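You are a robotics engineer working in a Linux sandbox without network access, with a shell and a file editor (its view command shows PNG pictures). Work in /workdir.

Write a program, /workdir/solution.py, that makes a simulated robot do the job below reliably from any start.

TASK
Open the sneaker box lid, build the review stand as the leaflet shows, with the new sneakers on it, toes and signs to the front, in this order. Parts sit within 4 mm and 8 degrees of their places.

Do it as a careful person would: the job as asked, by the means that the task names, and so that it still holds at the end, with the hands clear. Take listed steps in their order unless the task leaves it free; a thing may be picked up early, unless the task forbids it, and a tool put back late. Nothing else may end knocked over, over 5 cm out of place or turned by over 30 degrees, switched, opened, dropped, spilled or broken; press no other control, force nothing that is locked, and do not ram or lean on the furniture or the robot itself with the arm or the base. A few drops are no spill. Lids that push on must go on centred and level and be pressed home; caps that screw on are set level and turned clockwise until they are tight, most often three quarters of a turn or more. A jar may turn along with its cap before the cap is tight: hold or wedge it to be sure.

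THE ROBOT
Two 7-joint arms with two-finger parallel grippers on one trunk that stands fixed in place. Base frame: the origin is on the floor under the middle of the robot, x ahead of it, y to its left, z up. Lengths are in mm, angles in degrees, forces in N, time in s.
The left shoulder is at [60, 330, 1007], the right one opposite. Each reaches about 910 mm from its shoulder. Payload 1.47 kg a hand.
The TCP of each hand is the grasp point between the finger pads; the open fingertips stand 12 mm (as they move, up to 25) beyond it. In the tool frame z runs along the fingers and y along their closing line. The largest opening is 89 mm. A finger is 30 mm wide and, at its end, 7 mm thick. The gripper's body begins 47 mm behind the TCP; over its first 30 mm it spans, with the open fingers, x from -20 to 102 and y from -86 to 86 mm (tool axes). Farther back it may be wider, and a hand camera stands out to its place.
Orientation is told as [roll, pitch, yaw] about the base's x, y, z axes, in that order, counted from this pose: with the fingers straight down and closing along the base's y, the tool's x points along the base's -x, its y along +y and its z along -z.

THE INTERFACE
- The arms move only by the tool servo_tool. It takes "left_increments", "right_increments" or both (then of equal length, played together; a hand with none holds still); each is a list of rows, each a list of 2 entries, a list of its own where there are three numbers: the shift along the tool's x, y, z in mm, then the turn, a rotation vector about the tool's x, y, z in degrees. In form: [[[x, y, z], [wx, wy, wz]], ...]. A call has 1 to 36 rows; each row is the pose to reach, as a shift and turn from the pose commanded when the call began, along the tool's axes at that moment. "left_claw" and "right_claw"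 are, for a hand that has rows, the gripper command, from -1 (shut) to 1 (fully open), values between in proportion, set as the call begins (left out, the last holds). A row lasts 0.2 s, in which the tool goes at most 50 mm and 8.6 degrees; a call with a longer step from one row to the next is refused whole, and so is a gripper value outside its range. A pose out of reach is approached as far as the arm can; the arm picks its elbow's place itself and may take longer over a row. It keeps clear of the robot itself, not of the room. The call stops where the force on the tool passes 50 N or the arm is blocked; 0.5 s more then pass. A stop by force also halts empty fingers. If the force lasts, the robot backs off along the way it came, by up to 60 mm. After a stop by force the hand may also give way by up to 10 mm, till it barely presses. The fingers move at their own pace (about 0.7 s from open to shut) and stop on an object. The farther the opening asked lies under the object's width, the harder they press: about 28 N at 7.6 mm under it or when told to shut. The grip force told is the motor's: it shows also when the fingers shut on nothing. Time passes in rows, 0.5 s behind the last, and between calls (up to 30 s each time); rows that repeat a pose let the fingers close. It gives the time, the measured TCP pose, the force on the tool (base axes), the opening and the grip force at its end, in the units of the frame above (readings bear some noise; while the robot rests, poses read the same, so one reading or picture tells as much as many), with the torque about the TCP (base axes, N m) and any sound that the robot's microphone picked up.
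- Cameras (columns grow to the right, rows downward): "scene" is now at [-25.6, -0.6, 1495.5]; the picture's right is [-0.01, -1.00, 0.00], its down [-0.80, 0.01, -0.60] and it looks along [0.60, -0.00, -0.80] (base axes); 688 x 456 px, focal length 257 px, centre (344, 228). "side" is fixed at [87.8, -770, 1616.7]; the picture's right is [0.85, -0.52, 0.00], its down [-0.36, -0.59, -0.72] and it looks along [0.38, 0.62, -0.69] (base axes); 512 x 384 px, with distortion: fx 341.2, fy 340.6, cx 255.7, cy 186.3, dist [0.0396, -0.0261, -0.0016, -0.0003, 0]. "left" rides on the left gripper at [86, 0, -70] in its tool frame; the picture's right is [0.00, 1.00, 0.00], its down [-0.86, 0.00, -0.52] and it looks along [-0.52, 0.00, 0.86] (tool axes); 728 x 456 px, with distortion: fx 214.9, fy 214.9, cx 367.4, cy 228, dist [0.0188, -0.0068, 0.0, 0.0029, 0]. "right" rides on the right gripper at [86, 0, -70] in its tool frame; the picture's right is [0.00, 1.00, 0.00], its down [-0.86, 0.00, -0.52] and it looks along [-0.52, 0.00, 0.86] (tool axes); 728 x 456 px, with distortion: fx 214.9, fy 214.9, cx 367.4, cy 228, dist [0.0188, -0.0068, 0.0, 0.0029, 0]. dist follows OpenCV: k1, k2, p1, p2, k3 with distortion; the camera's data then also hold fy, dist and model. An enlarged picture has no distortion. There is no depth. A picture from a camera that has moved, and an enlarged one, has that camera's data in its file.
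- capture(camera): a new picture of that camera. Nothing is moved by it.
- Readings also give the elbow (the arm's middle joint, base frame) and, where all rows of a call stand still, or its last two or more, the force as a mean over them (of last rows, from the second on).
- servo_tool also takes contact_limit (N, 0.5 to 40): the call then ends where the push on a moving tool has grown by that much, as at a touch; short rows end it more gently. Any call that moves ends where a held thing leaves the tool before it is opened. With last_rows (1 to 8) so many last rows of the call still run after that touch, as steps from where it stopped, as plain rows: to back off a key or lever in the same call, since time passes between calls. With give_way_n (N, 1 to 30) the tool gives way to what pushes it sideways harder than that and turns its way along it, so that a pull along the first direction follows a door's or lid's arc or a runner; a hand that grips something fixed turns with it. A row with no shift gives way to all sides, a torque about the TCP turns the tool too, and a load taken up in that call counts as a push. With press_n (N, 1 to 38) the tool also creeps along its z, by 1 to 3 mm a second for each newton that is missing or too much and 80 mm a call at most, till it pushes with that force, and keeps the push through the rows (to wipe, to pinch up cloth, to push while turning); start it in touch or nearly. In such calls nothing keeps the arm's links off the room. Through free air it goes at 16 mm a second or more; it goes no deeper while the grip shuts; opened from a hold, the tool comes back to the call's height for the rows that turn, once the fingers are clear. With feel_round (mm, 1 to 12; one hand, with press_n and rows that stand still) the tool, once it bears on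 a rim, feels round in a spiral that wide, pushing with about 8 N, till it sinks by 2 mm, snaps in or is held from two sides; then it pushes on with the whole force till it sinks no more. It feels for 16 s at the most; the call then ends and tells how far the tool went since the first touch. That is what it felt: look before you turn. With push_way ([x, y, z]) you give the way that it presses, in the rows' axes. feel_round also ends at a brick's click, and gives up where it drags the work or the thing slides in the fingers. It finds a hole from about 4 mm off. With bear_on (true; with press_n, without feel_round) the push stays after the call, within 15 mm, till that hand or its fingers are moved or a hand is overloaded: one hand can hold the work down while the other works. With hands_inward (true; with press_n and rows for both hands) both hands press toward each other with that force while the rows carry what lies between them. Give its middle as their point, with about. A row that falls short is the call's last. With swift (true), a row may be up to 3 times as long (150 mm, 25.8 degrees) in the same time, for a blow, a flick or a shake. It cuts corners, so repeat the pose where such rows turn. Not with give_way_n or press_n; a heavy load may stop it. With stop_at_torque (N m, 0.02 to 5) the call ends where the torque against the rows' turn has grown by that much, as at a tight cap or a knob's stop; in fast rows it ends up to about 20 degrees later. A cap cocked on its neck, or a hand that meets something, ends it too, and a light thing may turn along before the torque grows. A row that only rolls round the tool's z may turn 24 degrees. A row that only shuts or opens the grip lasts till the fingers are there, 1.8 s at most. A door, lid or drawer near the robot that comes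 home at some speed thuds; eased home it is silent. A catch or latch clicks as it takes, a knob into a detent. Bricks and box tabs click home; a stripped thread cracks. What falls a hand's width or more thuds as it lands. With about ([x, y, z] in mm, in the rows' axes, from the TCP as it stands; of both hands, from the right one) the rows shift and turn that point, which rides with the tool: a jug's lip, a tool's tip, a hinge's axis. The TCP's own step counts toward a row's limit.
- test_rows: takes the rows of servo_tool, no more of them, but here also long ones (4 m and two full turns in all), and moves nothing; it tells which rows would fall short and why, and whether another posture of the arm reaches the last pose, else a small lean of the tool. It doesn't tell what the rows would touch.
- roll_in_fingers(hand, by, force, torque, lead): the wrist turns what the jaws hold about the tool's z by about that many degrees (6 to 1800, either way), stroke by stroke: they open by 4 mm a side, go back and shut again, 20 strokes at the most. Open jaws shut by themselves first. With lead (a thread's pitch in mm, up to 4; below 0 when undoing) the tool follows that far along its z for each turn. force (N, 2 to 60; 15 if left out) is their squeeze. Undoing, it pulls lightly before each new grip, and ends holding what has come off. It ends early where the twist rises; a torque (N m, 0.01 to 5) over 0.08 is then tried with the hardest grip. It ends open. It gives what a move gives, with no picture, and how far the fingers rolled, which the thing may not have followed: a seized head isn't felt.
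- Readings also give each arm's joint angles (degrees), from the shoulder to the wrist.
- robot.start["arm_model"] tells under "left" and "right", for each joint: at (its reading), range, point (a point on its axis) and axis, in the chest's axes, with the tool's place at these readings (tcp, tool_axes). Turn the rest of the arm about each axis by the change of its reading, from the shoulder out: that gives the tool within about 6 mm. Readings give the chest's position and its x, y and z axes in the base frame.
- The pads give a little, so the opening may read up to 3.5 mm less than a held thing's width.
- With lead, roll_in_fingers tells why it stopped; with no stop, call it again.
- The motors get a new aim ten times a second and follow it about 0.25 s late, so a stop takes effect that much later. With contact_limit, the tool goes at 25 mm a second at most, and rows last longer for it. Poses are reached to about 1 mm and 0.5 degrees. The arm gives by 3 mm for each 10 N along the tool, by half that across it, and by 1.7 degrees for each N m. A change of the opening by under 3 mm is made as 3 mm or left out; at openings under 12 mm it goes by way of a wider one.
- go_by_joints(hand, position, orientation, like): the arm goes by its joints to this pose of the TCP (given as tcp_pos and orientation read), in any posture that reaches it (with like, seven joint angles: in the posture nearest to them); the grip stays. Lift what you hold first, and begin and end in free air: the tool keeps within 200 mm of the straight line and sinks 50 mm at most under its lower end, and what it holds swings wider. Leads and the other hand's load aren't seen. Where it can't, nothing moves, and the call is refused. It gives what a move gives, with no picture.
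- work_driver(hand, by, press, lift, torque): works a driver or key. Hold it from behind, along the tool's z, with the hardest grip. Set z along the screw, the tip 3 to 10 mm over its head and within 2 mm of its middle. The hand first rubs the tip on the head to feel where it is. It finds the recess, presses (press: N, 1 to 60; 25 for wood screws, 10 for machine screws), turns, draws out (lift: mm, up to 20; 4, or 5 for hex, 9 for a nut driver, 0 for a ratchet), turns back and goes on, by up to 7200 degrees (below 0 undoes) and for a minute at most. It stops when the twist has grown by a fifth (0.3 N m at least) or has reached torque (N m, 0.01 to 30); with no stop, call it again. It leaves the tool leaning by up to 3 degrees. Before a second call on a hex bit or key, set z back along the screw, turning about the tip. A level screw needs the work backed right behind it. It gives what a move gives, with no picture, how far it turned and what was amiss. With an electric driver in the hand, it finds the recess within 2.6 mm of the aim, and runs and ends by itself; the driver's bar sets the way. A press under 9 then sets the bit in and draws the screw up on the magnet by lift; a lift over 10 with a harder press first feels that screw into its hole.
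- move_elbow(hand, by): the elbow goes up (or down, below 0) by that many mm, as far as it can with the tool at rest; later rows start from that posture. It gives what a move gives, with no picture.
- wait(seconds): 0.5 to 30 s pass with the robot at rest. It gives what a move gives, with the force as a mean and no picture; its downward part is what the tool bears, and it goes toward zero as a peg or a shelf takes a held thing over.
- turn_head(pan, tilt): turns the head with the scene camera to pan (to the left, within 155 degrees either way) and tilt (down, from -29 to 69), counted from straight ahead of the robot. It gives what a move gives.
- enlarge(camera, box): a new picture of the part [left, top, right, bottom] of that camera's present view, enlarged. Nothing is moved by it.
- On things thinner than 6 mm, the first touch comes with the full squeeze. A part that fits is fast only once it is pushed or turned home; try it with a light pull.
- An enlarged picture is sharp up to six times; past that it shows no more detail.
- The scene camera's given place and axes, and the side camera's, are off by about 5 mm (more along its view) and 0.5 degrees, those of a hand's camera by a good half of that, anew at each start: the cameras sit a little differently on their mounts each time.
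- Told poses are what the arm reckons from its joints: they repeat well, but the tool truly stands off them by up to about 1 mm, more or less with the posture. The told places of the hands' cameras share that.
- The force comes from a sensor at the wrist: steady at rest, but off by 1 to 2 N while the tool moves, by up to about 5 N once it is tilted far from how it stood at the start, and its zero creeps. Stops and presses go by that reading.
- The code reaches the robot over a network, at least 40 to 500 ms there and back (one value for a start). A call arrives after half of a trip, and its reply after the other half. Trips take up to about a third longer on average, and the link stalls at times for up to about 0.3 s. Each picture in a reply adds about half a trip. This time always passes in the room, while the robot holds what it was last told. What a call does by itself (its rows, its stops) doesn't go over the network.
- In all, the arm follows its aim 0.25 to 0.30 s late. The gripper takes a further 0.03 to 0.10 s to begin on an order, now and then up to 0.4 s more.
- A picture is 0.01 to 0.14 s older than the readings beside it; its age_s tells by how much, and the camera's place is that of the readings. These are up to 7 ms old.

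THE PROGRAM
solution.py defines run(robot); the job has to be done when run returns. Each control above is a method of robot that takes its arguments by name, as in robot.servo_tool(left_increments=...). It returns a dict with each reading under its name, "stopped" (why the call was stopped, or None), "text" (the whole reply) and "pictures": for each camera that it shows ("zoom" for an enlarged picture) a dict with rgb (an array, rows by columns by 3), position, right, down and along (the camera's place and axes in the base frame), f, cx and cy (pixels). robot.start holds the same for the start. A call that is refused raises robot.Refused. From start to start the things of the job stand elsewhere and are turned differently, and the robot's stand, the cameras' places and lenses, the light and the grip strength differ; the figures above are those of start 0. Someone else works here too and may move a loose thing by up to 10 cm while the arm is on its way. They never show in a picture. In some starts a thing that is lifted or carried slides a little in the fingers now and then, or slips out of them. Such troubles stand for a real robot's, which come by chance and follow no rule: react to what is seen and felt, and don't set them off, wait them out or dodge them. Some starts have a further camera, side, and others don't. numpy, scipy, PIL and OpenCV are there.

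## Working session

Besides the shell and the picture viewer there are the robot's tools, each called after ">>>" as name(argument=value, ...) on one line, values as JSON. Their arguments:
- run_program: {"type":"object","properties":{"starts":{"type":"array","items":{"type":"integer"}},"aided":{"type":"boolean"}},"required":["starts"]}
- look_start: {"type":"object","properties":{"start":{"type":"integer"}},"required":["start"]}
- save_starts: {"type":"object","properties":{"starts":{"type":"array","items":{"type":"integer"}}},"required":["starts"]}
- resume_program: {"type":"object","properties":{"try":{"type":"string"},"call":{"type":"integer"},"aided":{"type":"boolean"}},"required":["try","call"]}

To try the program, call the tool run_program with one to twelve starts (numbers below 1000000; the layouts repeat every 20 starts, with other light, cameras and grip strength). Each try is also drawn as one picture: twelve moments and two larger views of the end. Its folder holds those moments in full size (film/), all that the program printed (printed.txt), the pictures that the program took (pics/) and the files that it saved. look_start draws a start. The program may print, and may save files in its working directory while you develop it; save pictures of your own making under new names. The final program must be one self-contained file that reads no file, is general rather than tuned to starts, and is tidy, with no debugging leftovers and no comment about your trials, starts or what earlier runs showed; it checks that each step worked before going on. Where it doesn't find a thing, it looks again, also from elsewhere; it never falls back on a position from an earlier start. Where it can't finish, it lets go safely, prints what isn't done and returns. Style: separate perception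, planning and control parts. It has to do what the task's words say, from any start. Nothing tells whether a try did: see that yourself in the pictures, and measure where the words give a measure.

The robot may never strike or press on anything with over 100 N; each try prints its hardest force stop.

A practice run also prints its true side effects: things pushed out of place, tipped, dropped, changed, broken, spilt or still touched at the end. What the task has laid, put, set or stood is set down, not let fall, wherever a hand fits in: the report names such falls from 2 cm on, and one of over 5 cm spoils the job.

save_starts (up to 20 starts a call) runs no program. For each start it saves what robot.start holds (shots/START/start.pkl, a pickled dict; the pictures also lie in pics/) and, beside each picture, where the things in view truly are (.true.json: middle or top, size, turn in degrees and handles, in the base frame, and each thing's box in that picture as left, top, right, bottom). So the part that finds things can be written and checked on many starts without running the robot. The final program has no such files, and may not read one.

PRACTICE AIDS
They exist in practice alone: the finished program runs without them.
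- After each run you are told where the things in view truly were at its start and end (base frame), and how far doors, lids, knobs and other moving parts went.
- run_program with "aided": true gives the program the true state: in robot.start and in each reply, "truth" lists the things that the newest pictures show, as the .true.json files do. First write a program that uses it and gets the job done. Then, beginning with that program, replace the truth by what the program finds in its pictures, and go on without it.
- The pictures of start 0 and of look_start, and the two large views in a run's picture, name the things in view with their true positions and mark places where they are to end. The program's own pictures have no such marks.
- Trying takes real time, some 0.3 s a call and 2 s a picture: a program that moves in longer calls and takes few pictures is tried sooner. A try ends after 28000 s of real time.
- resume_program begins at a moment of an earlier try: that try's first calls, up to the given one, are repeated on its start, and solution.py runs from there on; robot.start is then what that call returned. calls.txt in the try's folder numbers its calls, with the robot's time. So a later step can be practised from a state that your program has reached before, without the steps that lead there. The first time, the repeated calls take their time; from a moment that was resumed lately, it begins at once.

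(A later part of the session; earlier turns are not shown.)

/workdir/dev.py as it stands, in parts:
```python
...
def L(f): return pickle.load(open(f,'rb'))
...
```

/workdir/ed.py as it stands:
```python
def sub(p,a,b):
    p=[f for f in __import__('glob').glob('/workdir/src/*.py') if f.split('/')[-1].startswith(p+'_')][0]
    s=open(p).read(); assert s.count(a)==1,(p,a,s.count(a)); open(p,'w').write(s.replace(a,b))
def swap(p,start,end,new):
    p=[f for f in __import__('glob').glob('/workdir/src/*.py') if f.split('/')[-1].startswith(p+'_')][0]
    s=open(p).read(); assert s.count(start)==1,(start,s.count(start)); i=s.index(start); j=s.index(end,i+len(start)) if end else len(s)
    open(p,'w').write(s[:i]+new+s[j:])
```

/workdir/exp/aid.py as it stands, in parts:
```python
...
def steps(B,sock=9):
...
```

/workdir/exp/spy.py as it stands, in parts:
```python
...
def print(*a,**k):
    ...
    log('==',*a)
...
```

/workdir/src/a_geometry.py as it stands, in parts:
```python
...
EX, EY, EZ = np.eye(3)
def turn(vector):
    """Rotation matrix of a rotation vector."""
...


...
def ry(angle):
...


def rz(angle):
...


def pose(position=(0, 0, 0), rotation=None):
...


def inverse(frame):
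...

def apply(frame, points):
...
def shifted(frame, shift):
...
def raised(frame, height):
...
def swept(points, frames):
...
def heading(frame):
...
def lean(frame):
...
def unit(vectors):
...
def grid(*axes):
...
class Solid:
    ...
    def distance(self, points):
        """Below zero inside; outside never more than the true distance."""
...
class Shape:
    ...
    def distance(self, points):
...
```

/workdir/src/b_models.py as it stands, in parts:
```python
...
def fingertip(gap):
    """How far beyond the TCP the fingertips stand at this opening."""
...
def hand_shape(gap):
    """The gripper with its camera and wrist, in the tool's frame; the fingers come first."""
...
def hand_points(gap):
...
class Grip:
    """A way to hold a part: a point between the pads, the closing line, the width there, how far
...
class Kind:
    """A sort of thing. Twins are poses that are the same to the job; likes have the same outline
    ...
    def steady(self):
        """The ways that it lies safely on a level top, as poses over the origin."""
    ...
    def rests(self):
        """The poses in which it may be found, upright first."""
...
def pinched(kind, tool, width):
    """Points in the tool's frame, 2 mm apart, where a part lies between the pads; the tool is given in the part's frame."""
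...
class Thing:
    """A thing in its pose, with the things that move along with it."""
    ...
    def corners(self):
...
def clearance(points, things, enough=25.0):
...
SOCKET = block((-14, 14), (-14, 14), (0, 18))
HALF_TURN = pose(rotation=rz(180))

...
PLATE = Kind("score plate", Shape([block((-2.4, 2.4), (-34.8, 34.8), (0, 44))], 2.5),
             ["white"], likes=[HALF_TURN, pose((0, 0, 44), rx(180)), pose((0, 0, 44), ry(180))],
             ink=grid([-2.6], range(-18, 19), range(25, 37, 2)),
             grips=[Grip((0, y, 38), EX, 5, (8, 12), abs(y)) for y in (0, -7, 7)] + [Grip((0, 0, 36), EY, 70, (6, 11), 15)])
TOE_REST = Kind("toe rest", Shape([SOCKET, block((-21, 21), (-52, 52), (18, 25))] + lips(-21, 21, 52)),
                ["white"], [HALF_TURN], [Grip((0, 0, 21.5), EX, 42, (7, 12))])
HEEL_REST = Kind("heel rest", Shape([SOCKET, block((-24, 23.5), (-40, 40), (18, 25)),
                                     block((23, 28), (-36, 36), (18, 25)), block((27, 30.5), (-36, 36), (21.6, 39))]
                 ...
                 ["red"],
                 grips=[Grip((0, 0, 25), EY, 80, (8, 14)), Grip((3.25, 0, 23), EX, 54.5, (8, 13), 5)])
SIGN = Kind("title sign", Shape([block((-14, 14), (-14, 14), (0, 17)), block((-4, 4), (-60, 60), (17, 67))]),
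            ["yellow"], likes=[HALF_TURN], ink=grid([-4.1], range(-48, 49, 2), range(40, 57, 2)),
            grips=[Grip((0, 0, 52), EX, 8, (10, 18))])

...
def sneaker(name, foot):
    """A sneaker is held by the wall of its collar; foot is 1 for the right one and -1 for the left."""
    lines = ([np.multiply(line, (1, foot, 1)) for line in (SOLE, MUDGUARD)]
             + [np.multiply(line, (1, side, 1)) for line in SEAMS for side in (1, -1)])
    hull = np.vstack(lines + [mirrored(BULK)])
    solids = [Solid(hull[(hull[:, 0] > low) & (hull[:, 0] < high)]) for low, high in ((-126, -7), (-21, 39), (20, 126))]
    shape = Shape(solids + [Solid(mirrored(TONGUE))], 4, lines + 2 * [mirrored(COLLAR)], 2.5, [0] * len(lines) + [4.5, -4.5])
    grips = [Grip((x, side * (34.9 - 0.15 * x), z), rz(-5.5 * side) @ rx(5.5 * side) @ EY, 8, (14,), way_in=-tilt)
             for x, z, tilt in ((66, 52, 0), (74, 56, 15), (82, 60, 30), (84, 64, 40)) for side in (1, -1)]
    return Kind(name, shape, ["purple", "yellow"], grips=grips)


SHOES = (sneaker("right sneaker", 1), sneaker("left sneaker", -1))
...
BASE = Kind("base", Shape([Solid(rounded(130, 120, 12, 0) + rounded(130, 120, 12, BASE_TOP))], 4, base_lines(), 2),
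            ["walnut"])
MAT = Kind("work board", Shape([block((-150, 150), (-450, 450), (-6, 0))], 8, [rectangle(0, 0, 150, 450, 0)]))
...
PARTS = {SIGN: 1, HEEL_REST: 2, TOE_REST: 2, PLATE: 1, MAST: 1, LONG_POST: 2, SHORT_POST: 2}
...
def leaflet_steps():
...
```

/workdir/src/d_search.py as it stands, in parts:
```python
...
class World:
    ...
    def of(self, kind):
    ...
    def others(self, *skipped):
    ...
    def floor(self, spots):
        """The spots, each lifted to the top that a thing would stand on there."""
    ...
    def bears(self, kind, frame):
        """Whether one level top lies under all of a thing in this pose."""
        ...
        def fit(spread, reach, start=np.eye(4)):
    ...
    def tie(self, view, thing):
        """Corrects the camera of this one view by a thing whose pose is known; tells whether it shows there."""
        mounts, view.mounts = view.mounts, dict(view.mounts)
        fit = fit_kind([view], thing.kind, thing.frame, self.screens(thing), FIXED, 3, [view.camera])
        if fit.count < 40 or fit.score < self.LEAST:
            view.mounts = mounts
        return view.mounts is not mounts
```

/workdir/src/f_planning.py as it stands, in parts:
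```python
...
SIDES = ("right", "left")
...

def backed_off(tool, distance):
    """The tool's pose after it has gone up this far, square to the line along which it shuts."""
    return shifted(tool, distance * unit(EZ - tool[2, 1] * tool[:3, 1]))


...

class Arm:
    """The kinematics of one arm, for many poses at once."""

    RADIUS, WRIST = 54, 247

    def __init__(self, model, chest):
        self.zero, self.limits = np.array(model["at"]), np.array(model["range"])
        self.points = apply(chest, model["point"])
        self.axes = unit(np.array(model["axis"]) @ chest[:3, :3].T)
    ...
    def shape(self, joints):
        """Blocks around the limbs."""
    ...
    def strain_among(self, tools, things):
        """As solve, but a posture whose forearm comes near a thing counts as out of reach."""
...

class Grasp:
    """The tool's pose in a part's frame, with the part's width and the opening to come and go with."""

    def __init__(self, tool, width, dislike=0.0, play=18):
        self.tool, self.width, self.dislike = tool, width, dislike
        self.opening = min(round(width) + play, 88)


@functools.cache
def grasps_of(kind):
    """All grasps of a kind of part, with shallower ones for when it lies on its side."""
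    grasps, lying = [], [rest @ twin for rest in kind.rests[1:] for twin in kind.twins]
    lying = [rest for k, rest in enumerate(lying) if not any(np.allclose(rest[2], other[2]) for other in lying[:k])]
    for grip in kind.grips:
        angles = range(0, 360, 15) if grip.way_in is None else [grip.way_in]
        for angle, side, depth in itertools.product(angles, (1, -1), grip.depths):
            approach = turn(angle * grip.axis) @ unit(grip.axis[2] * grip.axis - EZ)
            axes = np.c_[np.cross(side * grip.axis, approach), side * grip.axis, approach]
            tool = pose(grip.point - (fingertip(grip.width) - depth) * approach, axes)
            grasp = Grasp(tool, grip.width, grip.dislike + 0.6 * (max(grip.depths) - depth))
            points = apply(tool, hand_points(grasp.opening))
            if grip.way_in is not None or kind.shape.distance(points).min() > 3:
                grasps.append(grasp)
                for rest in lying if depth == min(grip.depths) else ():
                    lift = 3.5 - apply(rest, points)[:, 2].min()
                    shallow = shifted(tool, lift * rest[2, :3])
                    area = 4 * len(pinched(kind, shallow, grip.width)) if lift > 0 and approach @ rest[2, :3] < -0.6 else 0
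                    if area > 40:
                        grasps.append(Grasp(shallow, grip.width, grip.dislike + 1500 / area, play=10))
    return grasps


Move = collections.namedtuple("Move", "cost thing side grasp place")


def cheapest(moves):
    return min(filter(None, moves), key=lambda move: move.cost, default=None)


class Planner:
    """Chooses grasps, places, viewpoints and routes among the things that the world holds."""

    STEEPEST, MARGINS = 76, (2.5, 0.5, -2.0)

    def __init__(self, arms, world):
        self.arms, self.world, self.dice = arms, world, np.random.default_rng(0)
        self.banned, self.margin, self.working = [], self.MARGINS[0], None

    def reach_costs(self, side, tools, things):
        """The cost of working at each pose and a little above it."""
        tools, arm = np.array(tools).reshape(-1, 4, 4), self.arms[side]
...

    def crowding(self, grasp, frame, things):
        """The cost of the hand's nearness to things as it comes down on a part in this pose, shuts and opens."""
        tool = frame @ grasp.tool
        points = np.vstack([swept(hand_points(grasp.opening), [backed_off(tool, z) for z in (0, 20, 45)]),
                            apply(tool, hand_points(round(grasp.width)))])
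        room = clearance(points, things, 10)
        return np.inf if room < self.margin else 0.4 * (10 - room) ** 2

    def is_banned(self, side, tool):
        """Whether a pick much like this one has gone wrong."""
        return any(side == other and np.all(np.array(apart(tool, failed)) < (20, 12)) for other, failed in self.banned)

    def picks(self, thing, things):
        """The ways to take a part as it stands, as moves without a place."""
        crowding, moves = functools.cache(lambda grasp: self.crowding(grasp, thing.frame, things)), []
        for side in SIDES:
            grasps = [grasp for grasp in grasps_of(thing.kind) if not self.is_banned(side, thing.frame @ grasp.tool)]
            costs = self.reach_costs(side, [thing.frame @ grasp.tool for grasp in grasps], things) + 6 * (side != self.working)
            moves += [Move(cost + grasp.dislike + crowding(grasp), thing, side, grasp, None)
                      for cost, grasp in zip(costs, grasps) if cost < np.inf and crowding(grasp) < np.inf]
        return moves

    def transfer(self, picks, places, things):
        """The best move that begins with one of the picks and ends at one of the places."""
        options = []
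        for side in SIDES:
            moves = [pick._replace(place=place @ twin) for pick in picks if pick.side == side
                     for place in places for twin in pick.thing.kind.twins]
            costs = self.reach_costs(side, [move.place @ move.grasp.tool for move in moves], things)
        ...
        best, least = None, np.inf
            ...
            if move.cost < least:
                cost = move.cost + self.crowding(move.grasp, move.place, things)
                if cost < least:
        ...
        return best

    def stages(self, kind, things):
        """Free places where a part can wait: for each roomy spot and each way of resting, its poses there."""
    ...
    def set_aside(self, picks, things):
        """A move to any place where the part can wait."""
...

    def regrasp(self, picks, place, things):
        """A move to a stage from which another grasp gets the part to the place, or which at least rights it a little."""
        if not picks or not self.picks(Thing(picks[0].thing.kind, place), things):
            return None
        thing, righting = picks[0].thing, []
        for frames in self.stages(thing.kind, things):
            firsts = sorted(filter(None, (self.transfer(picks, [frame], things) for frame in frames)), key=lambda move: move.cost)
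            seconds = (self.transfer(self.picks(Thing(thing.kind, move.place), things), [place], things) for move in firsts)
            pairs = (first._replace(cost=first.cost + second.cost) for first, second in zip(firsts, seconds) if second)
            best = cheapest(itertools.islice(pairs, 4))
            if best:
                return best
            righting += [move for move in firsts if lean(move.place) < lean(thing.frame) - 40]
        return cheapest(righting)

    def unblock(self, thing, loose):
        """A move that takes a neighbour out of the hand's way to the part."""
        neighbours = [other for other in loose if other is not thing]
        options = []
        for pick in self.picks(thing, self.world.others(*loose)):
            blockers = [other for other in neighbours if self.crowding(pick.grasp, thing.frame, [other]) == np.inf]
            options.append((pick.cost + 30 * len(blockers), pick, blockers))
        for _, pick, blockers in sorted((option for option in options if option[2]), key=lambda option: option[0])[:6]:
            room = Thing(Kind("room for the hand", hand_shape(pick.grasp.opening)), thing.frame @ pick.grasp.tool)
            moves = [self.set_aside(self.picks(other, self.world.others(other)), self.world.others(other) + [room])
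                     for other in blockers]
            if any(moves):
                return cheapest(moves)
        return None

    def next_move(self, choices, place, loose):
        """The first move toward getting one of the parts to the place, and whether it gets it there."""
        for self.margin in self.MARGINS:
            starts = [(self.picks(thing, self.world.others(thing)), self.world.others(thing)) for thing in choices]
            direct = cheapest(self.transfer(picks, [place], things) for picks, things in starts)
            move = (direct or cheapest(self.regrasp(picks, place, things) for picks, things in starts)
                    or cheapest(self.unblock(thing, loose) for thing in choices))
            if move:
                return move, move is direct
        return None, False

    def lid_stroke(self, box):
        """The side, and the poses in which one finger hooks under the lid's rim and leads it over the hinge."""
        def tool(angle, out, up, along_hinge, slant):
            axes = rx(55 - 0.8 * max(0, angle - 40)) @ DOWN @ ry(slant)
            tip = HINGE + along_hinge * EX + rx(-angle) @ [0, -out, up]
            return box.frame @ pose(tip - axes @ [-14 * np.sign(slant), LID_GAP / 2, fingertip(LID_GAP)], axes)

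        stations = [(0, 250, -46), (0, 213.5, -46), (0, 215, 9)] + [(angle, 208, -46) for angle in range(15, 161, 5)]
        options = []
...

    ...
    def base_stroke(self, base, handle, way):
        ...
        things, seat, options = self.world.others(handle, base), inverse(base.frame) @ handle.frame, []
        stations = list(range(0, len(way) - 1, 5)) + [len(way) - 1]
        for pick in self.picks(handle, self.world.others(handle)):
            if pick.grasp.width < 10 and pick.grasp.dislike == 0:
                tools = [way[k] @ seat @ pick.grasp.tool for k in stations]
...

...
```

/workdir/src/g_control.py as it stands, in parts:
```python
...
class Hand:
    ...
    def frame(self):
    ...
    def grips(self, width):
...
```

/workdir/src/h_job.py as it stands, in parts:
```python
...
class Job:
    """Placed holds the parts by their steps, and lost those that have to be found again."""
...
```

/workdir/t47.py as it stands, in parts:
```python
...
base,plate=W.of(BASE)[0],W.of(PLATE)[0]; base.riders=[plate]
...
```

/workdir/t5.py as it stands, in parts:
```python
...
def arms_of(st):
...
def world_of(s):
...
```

```bash
cd /workdir && grep -A12 "MOVE ('score" runs/028_start70/log.txt | cut -c1-190 | grep -v "servo\|down"; cat >> t47.py <<'EOF'
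print([(p.side,round(p.cost),p.grasp.width,round(p.grasp.dislike,1),round(180-lean(plate.frame@p.grasp.tool))) for p in P.picks(plate,W.others(plate))])
G=[g for g in grasps_of(PLATE) if g.width<10 and g.dislike==0]
for side in SIDES:
    c=P.reach_costs(side,[plate.frame@g.tool for g in G],W.others(plate)); print(side,[(round(180-lean(plate.frame@g.tool)),round(x),round(P.crowding(g,plate.frame,W.others(plate)),0)) for g,x in zip(G,c) if x<np.inf])
print(plate.frame.round(2))
EOF
python3 t47.py 028_start70 | tail -8
```

```text
  146 #63 MOVE ('score plate', 'right', 40, 'direct', 'tilt 30>30 w5 at [ 696.4 -386.1  738. ] margin 2.5')
  160 #69   track score plate [69] True 0.87 n77 [1.5 1.2] ERR[-0.9  0.4 -0. ] yaw0 tilt 0.0/0
  165 #72   pinch 4.9 [0.1 0.5 0.4] [-10.  52.  23.  79. -53.  67. 123.]
  176 #78   track base [77] True 0.73 n346 [1.4 0.2] ERR[-0.7 -0.3  0. ] yaw-0 tilt 0.0/0
  176 #78   hold [77, 78] 0.73 n122 [0.  0.7 1. ] [-0.1  0.5  0.3] was ERR[-0.6 -0.8  0.7] yaw0 tilt 0.3/0 now ERR[ 0.   0.  -0.1] yaw-0 tilt 0.8/0
  188 #85   track base [84] True 0.77 n240 [0.9 0. ] ERR[ 0.2 -0.1  0. ] yaw-0 tilt 0.0/0
  188 #85   seated score plate [84, 85] True 0.80/0.88 n166 [-1.9 -0.2 -1.2] [-0.1  1.9  0.1] ERR[ 1.2  0.4 -1.2] yaw-0 tilt 1.9/0 [0.0, -0.14, 0.0, 0.0]
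  188 #85 == placed score plate
  188 #85 TASK face_front
  188 #85 == trying to turn the base to the front: no hand can lead the base
101 [([607.0, 8.0], -177), ([595.0, 44.0], -177), ([595.0, 44.0], -157), ([595.0, 44.0], -138), ([595.0, 44.0], -118), ([595.0, 44.0], -98), ([595.0, 44.0], -79), ([595.0, 44.0], -59), ([595.0, 44.0], -39), ([595.0, 44.0], -20), ([595.0, 44.0], 0), ([595.0, 44.0], 0)] [905.29  80.08 710.  ]
[('right', 39, 5, 2.4, 30), ('right', 39, 5, 2.4, 30), ('right', 31, 5, 2.4, 15), ('right', 31, 5, 2.4, 15), ('right', 46, 5, 9.4, 30), ('right', 46, 5, 9.4, 30), ('right', 40, 5, 9.4, 15), ('right', 40, 5, 9.4, 15), ('right', 45, 5, 9.4, 30), ('right', 45, 5, 9.4, 30), ('right', 37, 5, 9.4, 15), ('right', 37, 5, 9.4, 15), ('right', 33, 70, 18.0, 17), ('right', 44, 70, 18.0, 17), ('right', 53, 70, 18.0, 32), ('right', 53, 70, 18.0, 32), ('left', 24, 5, 2.4, 15), ('left', 24, 5, 2.4, 15), ('left', 34, 5, 2.4, 30), ('left', 34, 5, 2.4, 30), ('left', 30, 5, 9.4, 15), ('left', 30, 5, 9.4, 15), ('left', 41, 5, 9.4, 30), ('left', 41, 5, 9.4, 30), ('left', 33, 5, 9.4, 15), ('left', 33, 5, 9.4, 15), ('left', 41, 5, 9.4, 30), ('left', 41, 5, 9.4, 30), ('left', 33, 70, 18.0, 17), ('left', 41, 70, 18.0, 17), ('left', 52, 70, 18.0, 32), ('left', 52, 70, 18.0, 32)]
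right [(75, 42, inf), (75, 42, inf), (60, 21, inf), (60, 21, inf), (45, 14, inf), (45, 14, inf), (30, 12, inf), (30, 12, inf), (15, 17, inf), (15, 17, inf)]
left [(15, 10, inf), (15, 10, inf), (30, 7, inf), (30, 7, inf), (45, 11, inf), (45, 11, inf), (60, 21, inf), (60, 21, inf)]
[[ -1.     0.05  -0.03 717.97]
 [ -0.05  -1.    -0.     9.49]
 [ -0.03  -0.     1.   720.79]
 [  0.     0.     0.     1.  ]]
```

```bash
cd /workdir && cp -r src src_028
cat > e1.py <<'EOF'
from ed import *
# ---- small fixes
sub('d','if fit.count < 40 or fit.score < self.LEAST:','if fit.count < 25 or fit.score < self.LEAST:')
sub('f','if pick.grasp.width < 10 and pick.grasp.dislike == 0:','if pick.grasp.width < 10 and pick.grasp.dislike < 5:')
sub('f','''        stations = list(range(0, len(way) - 1, 5)) + [len(way) - 1]
''','''        stations, self.margin = list(range(0, len(way) - 1, 5)) + [len(way) - 1], self.MARGINS[1]
''')
# ---- grips
sub('b','''             grips=[Grip((0, y, 38), EX, 5, (8, 12), abs(y)) for y in (0, -7, 7)] + [Grip((0, 0, 36), EY, 70, (6, 11), 15)])''',
'''             grips=[Grip((0, y, 38), EX, 5, (8, 12), abs(y)) for y in (0, -7, 7)]
             + [Grip((0, 0, z), EY, 70, (6, 11), 15) for z in (36, 22)] + [Grip((0, y, 22), EZ, 44, (6,), 20) for y in (-22, 0, 22)])''')
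sub('b','''HALF_TURN = pose(rotation=rz(180))''','''SOCKET_GRIPS = [Grip((0, 0, z), axis, 28, (7,), 20) for axis in (EX, EY) for z in (0, 7)]
HALF_TURN = pose(rotation=rz(180))''')
sub('b','''["white"], [HALF_TURN], [Grip((0, 0, 21.5), EX, 42, (7, 12))])''','''["white"], [HALF_TURN],
                [Grip((0, 0, 21.5), EX, 42, (7, 12)), *SOCKET_GRIPS] + [Grip((0, y, 21.5), EZ, 7, (4,), 25) for y in (-32, 32)])''')
sub('b','''Grip((3.25, 0, 23), EX, 54.5, (8, 13), 5)])''','''Grip((3.25, 0, 23), EX, 54.5, (8, 13), 5), *SOCKET_GRIPS])''')
sub('b','''            grips=[Grip((0, 0, 52), EX, 8, (10, 18))])''','''            grips=[Grip((0, 0, 52), EX, 8, (10, 18)), *SOCKET_GRIPS] + [Grip((0, y, 42), EZ, 50, (6,), 25) for y in (-38, 38)])''')
sub('b','''    return Kind(name, shape, ["purple", "yellow"], grips=grips)''','''    grips += [Grip((x, 0, 36.5 + 0.09 * x), ry(-5) @ EZ, 73 + 0.18 * x, (2, 6), 30) for x in (-30, -12)]
    grips.append(Grip((32, 2 * foot, 12), EY, 67, (12,), 40))
    return Kind(name, shape, ["purple", "yellow"], grips=grips)''')
sub('b','''"""A sneaker is held by the wall of its collar; foot is 1 for the right one and -1 for the left."""''','''"""A sneaker is held by the wall of its collar or, if it has fallen over, by its body; foot is 1 for the right one."""''')
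# ---- planner
swap('f','''def backed_off(tool, distance):''','''class Arm:''','')
swap('f','''class Grasp:''','''Move = collections''','''class Grasp:
    """The tool's pose in a part's frame, with the part's width and the opening to come and go with."""

    def __init__(self, tool, width, dislike=0.0, play=18, hollow=False):
        self.tool, self.width, self.dislike, self.hollow = tool, width, dislike, hollow
        self.opening = min(round(width) + play, 88)

    def backed_off(self, tool, distance):
        """The tool's pose after it has gone this far up, or out of the hollow, square to the line along which it shuts."""
        up = tool[:3, :3] @ self.tool[2, :3] if self.hollow else EZ
        return shifted(tool, distance * unit(up - (up @ tool[:3, 1]) * tool[:3, 1]))

    def hover(self, thing, tool):
        """The tool's pose above the part, with the fingertips higher than it."""
        return self.backed_off(tool, max(60, thing.corners[:, 2].max() - tool[2, 3] + 50))

    def points(self, tools):
        """Points on the open hand in these poses, and on the shut hand in the first."""
        return np.vstack([swept(hand_points(self.opening), tools), apply(tools[0], hand_points(round(self.width)))])

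    @functools.cached_property
    def path(self):
        """The tool's poses, in the part's frame, on its straight way to the part in the other hand."""
        return [self.backed_off(self.tool, back) if self.hollow else self.tool @ pose(-back * EZ) for back in (0, 25, 50, 80)]


@functools.cache
def grasps_of(kind):
    """All grasps of a kind of part, with shallower ones for when it lies on its side."""
    grasps, lying = [], [rest @ twin for rest in kind.rests[1:] for twin in kind.twins]
    lying = [rest for k, rest in enumerate(lying) if not any(np.allclose(rest[2], other[2]) for other in lying[:k])]
    for grip in kind.grips:
        hollow, first = grip.way_in is not None, -EZ if grip.axis[2] < 0.9 else EX
        for angle, side, depth in itertools.product([grip.way_in] if hollow else range(0, 360, 15), (1, -1), grip.depths):
            approach = turn(angle * grip.axis) @ unit(first - (first @ grip.axis) * grip.axis)
            axes = np.c_[np.cross(side * grip.axis, approach), side * grip.axis, approach]
            tool = pose(grip.point - (fingertip(grip.width) - depth) * approach, axes)
            grasp = Grasp(tool, grip.width, grip.dislike + 0.6 * (max(grip.depths) - depth), hollow=hollow)
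            points = apply(tool, hand_points(grasp.opening))
            if hollow or kind.shape.distance(points).min() > 3:
                grasps.append(grasp)
                for rest in lying if depth == min(grip.depths) and not hollow else ():
                    lift = 3.5 - apply(rest, points)[:, 2].min()
                    shallow = shifted(tool, lift * rest[2, :3])
                    area = 4 * len(pinched(kind, shallow, grip.width)) if lift > 0 and approach @ rest[2, :3] < -0.6 else 0
                    if area > 40:
                        grasps.append(Grasp(shallow, grip.width, grip.dislike + 1500 / area, play=10))
    return grasps


@functools.cache
def room_between(first, second):
    """How far two hands that hold one part stay apart, coming and going."""
    return min(hand_shape(round(gap)).distance(apply(inverse(one.tool), other.points(other.path))).min()
               for one, other in ((first, second), (second, first)) for gap in (one.width, one.opening))


''')
sub('f','''Move = collections.namedtuple("Move", "cost thing side grasp place")''','''# A hand takes a thing with a grasp to a place; there the other hand may take it over for its own move.
Move = collections.namedtuple("Move", "cost thing side grasp place onward", defaults=[None, None])''')
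swap('f','''    def crowding(self''','''    def is_banned(self''','''    def crowding(self, grasp, thing, things):
        """The cost of the hand's nearness to things as it comes down on a part, shuts and opens."""
        points = grasp.points([grasp.backed_off(thing.frame @ grasp.tool, z) for z in (0, 20, 45)])
        room = clearance(points, things, 10)
        if room < self.margin or not grasp.hollow and clearance(points[:-len(points) // 4], [thing], 1) < 0:
            return np.inf
        return 0.4 * (10 - room) ** 2

''')
sub('f','self.crowding(grasp, thing.frame, things)), []','self.crowding(grasp, thing, things)), []')
sub('f','crowding(grasp), thing, side, grasp, None)','crowding(grasp), thing, side, grasp)')
sub('f','self.crowding(move.grasp, move.place, things)','self.crowding(move.grasp, Thing(move.thing.kind, move.place), things)')
sub('f','self.crowding(pick.grasp, thing.frame, [other])','self.crowding(pick.grasp, thing, [other])')
swap('f','''    def regrasp(self''','''    def unblock(self''','''    def regrasp(self, picks, place, things):
        """A move to a stage from which another grasp gets the part to the place."""
        for frames in self.stages(picks[0].thing.kind, things) if picks else []:
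            firsts = sorted(filter(None, (self.transfer(picks, [frame], things) for frame in frames)), key=lambda move: move.cost)
            seconds = (self.transfer(self.picks(Thing(move.thing.kind, move.place), things), [place], things) for move in firsts)
            pairs = (first._replace(cost=first.cost + second.cost) for first, second in zip(firsts, seconds) if second)
            best = cheapest(itertools.islice(pairs, 4))
            if best:
                return best
        return None

    def meeting(self, first, second, things):
        """The move that holds the part out, low over the table, where the other hand takes it for the second move."""
        grasps = {move.side: move.grasp for move in (first, second)}
        across = Rotation.align_vectors([EY], [grasps["right"].tool[:3, 2] - grasps["left"].tool[:3, 2]])[0].as_matrix()
        board = self.world.of(MAT)[0].frame[:3, 3]
        options = grid(board[0] + np.array([-90, -40]), (-80, 0, 80), (900, 950, 1000, 1050), (-20, 0, 20), range(0, 360, 30))
        frames = np.array([pose(option[:3], rz(option[3]) @ ry(option[4]) @ across) @ pose(-first.grasp.tool[:3, 3]) for option in options])
        costs = 0.15 * (options[:, 2] - 900)
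        for side, grasp in grasps.items():
            tools = frames @ grasp.tool
            costs[tools[:, 2, 2] > 0.1] = np.inf
            for tool in (grasp.tool, grasp.path[-1]):
                chosen = np.flatnonzero(costs < np.inf)
                costs[chosen] += 0.5 * self.arms[side].strain_among(frames[chosen] @ tool, things)[1] if len(chosen) else 0
        points = np.vstack([grasp.points(grasp.path[::3]) for grasp in grasps.values()] + [first.thing.kind.skin])
        return next((first._replace(cost=first.cost + second.cost + costs[k], place=frames[k], onward=second) for k in np.argsort(costs)
                     if costs[k] < np.inf and clearance(apply(frames[k], points), things, 31) > 30), None)

    def handover(self, picks, place, things):
        """A move that brings the part to the other hand, which gets it to the place."""
        kind = picks[0].thing.kind if picks else None
        seconds = [move._replace(thing=picks[0].thing, place=place @ twin) for twin in (kind.twins if picks else [])
                   for move in self.picks(Thing(kind, place @ twin), things) if move.grasp.dislike < 10]
        pairs = sorted(((first, second) for first in picks for second in seconds if first.side != second.side
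                        and first.grasp.tool[:3, 2] @ second.grasp.tool[:3, 2] < 0.5), key=lambda pair: pair[0].cost + pair[1].cost)
        roomy = (pair for pair in pairs[:600] if room_between(pair[0].grasp, pair[1].grasp) > 5)
        return cheapest(self.meeting(*pair, things) for pair in itertools.islice(roomy, 10))

''')
swap('f','''    def next_move(self''','''    def lid_stroke(self''','''    def next_move(self, choices, place, loose):
        """The first move toward getting one of the parts to the place, and whether it gets it there."""
        kind = choices[0].kind
        in_the_way = [thing for thing in loose if clearance(apply(place, kind.skin), [thing]) < 2]
        for self.margin in self.MARGINS:
            starts = [(self.picks(thing, self.world.others(thing)), self.world.others(thing)) for thing in in_the_way[:1] or choices]
            if in_the_way and in_the_way[0].kind is not kind:
                move, final = self.set_aside(*starts[0]), []
            else:
                final = [self.transfer(picks, [place], things) for picks, things in starts]
                if not any(move and move.cost < self.EASY for move in final):
                    final += [self.handover(picks, place, things) for picks, things in starts]
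                move = cheapest(final) or cheapest(self.regrasp(picks, place, things) for picks, things in starts)
            move = move or cheapest(self.unblock(thing, loose) for thing in in_the_way[:1] or choices)
            if move:
                return move, any(move is one for one in final)
        return None, False

''')
sub('f','''STEEPEST, MARGINS = 76, (2.5, 0.5, -2.0)''','''STEEPEST, MARGINS, EASY = 76, (2.5, 0.5, -2.0), 90''')
EOF
python3 e1.py; cat > t48.py <<'EOF'
# random drops in steady poses: does the planner get the part to its seat?  t48.py seed count [kind]
from t5 import *
rng=np.random.default_rng(int(sys.argv[1])); steps=leaflet_steps(); stats=collections.defaultdict(list)
for it in range(int(sys.argv[2])):
    s=int(rng.integers(20)); A=arms_of(L(f'shots/{s}/start.pkl')); W,X,Y=world_of(s); P=Planner(A,W); b=W.of(BASE)[0]
    if abs(heading(b.frame))>20: b.move(pose((X-40,Y-283,716)))
    b.move(shifted(b.frame,[min(0,max(565,X-45)-b.frame[0,3]),0,0]))
    k=int(rng.choice([i for i,q in enumerate(steps) if len(sys.argv)<4 or any(w in q.name for w in sys.argv[3:])])); done=[]
    for st in steps[:k]:
        t=[t for t in W.of(st.kind) if t not in done][0]; t.frame=b.frame@st.seat; done.append(t); b.riders.append(t)
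    st=steps[k]; t=[t for t in W.of(st.kind) if t not in done][0]; start=t.middle; oth=W.others(t)
    r=int(rng.integers(len(st.kind.steady)))
    for _ in range(3000):
        p=W.floor((start+(b.frame[:3,3]-start)*rng.uniform(0,.8)+rng.normal(size=3)*50)[None,:2])
        if not len(p): continue
        F=pose(p[0],rz(rng.uniform(0,360)))@st.kind.steady[r]
        if W.bears(st.kind,F) and clearance(apply(raised(F,1),st.kind.skin),oth)>0: break
    else: continue
    t.frame=F; o=[]; t0=time.time(); ok=False; up=F[2,:3].round(1).tolist()
    for _ in range(6):
        m,fin=P.next_move([t],b.frame@st.seat,[q for q in W.things if q.kind in PARTS and q not in done])
        if m is None: o.append('-----'); break
        o.append('%s%s:%s%d/%d w%d'%('H' if m.onward else '' if fin else '*',m.thing.kind.name[:4],m.side[0].upper(),m.cost,180-lean(m.place@m.grasp.tool),m.grasp.width)+(' z%d m%s'%(m.place[2,3],P.margin) if m.onward else ''))
        m.thing.frame=m.place
        if fin: ok=True; break
    print(s,st.name,up,t0 and F[:2,3].round().tolist(),*o,'%.0fs'%(time.time()-t0),flush=True)
EOF
python3 -c "
from dev import *
for k in list(PARTS)+list(SHOES): print(k.name,len(grasps_of(k)),min(len(pinched(k,g.tool,g.width)) for g in grasps_of(k)),[r[2,:3].round(2).tolist() for r in k.steady],collections.Counter(round(g.width) for g in grasps_of(k)))"
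(timeout 500 python3 t48.py 1 16 plate sign sneaker > /tmp/a.txt 2>&1 &); timeout 500 python3 t48.py 2 16 rest post mast; sleep 20; cat /tmp/a.txt
```

```text
title sign 176 12 [[0.0, 0.0, 1.0], [0.98, 0.0, -0.2], [-0.98, 0.0, -0.2]] Counter({50: 84, 28: 64, 8: 28})
heel rest 252 23 [[0.0, 0.0, 1.0], [-0.79, 0.0, 0.61], [0.87, 0.0, 0.49], [0.94, 0.0, -0.35], [0.12, 0.0, -0.99]] Counter({80: 111, 54: 108, 28: 33})
toe rest 140 40 [[0.0, 0.0, 1.0], [0.93, 0.0, 0.36], [0.0, 0.0, -1.0]] Counter({42: 108, 28: 32})
score plate 658 15 [[1.0, 0.0, 0.0], [-1.0, 0.0, 0.0]] Counter({5: 286, 70: 216, 44: 156})
mast 1448 36 [[-0.0, -1.0, 0.0]] Counter({16: 1448})
long post 1136 34 [[0.0, 0.0, 1.0], [-0.0, -1.0, 0.0]] Counter({16: 1136})
short post 2016 16 [[0.0, 0.0, 1.0], [-0.0, -1.0, 0.0]] Counter({16: 2016})
right sneaker 87 180 [[0.0, 0.0, 1.0], [-0.08, 0.99, -0.08], [-0.07, -0.99, -0.13], [0.28, 0.0, -0.96]] Counter({68: 31, 71: 28, 8: 16, 67: 12})
left sneaker 86 180 [[0.0, 0.0, 1.0], [-0.08, -0.99, -0.08], [-0.07, 0.99, -0.13], [0.28, 0.0, -0.96]] Counter({68: 30, 71: 28, 8: 16, 67: 12})
16 rear long post [0.0, 0.0, 1.0] [388.0, -19.0] long:R6/0 w16 2s
5 left toe rest [0.0, 0.0, 1.0] [531.0, -283.0] toe :R14/0 w42 0s
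7 front long post [0.0, 0.0, 1.0] [727.0, -282.0] long:R36/0 w16 1s
3 mast [0.0, -1.0, 0.0] [546.0, -313.0] Hmast:R54/46 w16 z1036 m2.5 15s
18 left toe rest [0.0, 0.0, -1.0] [542.0, -177.0] Htoe :R89/90 w28 z950 m2.5 6s
2 right toe rest [0.0, 0.0, -1.0] [380.0, -317.0] Htoe :R75/86 w28 z948 m2.5 4s
11 rear short post [0.0, 0.0, 1.0] [483.0, -65.0] shor:L10/0 w16 3s
5 rear long post [0.0, 0.0, 1.0] [622.0, -314.0] long:R22/0 w16 1s
0 mast [0.0, -1.0, 0.0] [653.0, -160.0] Hmast:R46/46 w16 z885 m2.5 16s
4 left toe rest [0.0, 0.0, -1.0] [709.0, -433.0] Htoe :R91/89 w28 z950 m2.5 4s
3 right heel rest [0.9, 0.0, 0.5] [655.0, -235.0] *heel:R60/30 w80 heel:R20/14 w80 3s
16 rear long post [0.0, 0.0, 1.0] [558.0, -142.0] long:R6/0 w16 1s
12 rear short post [0.0, 0.0, 1.0] [696.0, -202.0] shor:R21/14 w16 1s
14 mast [0.0, -1.0, 0.0] [695.0, -351.0] Hmast:R63/46 w16 z909 m2.5 14s
4 mast [0.0, -1.0, 0.0] [352.0, -294.0] mast:L65/60 w16 1s
14 right heel rest [0.0, 0.0, 1.0] [642.0, -84.0] heel:R24/14 w54 0s
9 left sneaker [0.3, 0.0, -1.0] [524.0, 277.0] ----- 1s
19 title sign [1.0, 0.0, -0.2] [678.0, -241.0] Htitl:R86/72 w28 z944 m2.5 4s
3 left sneaker [0.3, 0.0, -1.0] [625.0, 224.0] ----- 0s
2 right sneaker [-0.1, -1.0, -0.1] [490.0, 324.0] Hrigh:L111/78 w70 z942 m-2.0 5s
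14 title sign [1.0, 0.0, -0.2] [703.0, -302.0] ----- 8s
19 left sneaker [0.3, 0.0, -1.0] [653.0, 315.0] ----- 0s
5 title sign [-1.0, 0.0, -0.2] [551.0, -283.0] Htitl:R93/48 w50 z902 m0.5 3s
9 left sneaker [-0.1, -1.0, -0.1] [558.0, 297.0] Hleft:L107/43 w70 z916 m-2.0 4s
17 left sneaker [0.0, 0.0, 1.0] [552.0, 191.0] left:L13/15 w8 0s
15 left sneaker [0.3, 0.0, -1.0] [589.0, 120.0] ----- 0s
14 left sneaker [0.3, 0.0, -1.0] [633.0, 179.0] ----- 0s
15 left sneaker [-0.1, -1.0, -0.1] [589.0, 276.0] Hleft:L108/43 w70 z916 m-2.0 3s
5 right sneaker [-0.1, 1.0, -0.1] [599.0, 272.0] Hrigh:L95/42 w70 z867 m-2.0 4s
18 left sneaker [-0.1, 1.0, -0.1] [566.0, 377.0] Hleft:L52/42 w70 z917 m2.5 5s
13 score plate [-1.0, 0.0, 0.0] [606.0, -369.0] *toe :R6/0 w42 ----- 33s
10 title sign [-1.0, 0.0, -0.2] [599.0, -212.0] Htitl:R112/66 w28 z992 m2.5 4s
```

```bash
cd /workdir && wc -l src/*.py && cat ed.py b3.sh lg.sh
```

```text
   253 src/a_geometry.py
   299 src/b_models.py
   218 src/c_vision.py
   309 src/d_search.py
    32 src/e_eyes.py
   447 src/f_planning.py
   207 src/g_control.py
   468 src/h_job.py
  2233 total
def sub(p,a,b):
    p=[f for f in __import__('glob').glob('/workdir/src/*.py') if f.split('/')[-1].startswith(p+'_')][0]
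    s=open(p).read(); assert s.count(a)==1,(p,a,s.count(a)); open(p,'w').write(s.replace(a,b))
def swap(p,start,end,new):
    p=[f for f in __import__('glob').glob('/workdir/src/*.py') if f.split('/')[-1].startswith(p+'_')][0]
    s=open(p).read(); assert s.count(start)==1,(start,s.count(start)); i=s.index(start); j=s.index(end,i+len(start)) if end else len(s)
    open(p,'w').write(s[:i]+new+s[j:])
cd /workdir; cat src/*.py exp/spy.py > solution.py; python3 -m pyflakes solution.py 2>/dev/null | grep -v "redefinition\|unused"
# condensed log: lg.sh folder
grep -v "  fits\|  add\|servo_tool stopped in row [0-9]* ([a-z]* hand): \(the force on the tool changed\|it sank\)\|track base.*True 0.[5-9].* \[[0-2]\.\|let_down\|TASK open" $1/log.txt | sed 's/ yaw-\?[01] / /g; s/ tilt [01]\.[0-9]\/[01]//g' | cut -c1-${2:-170}
```

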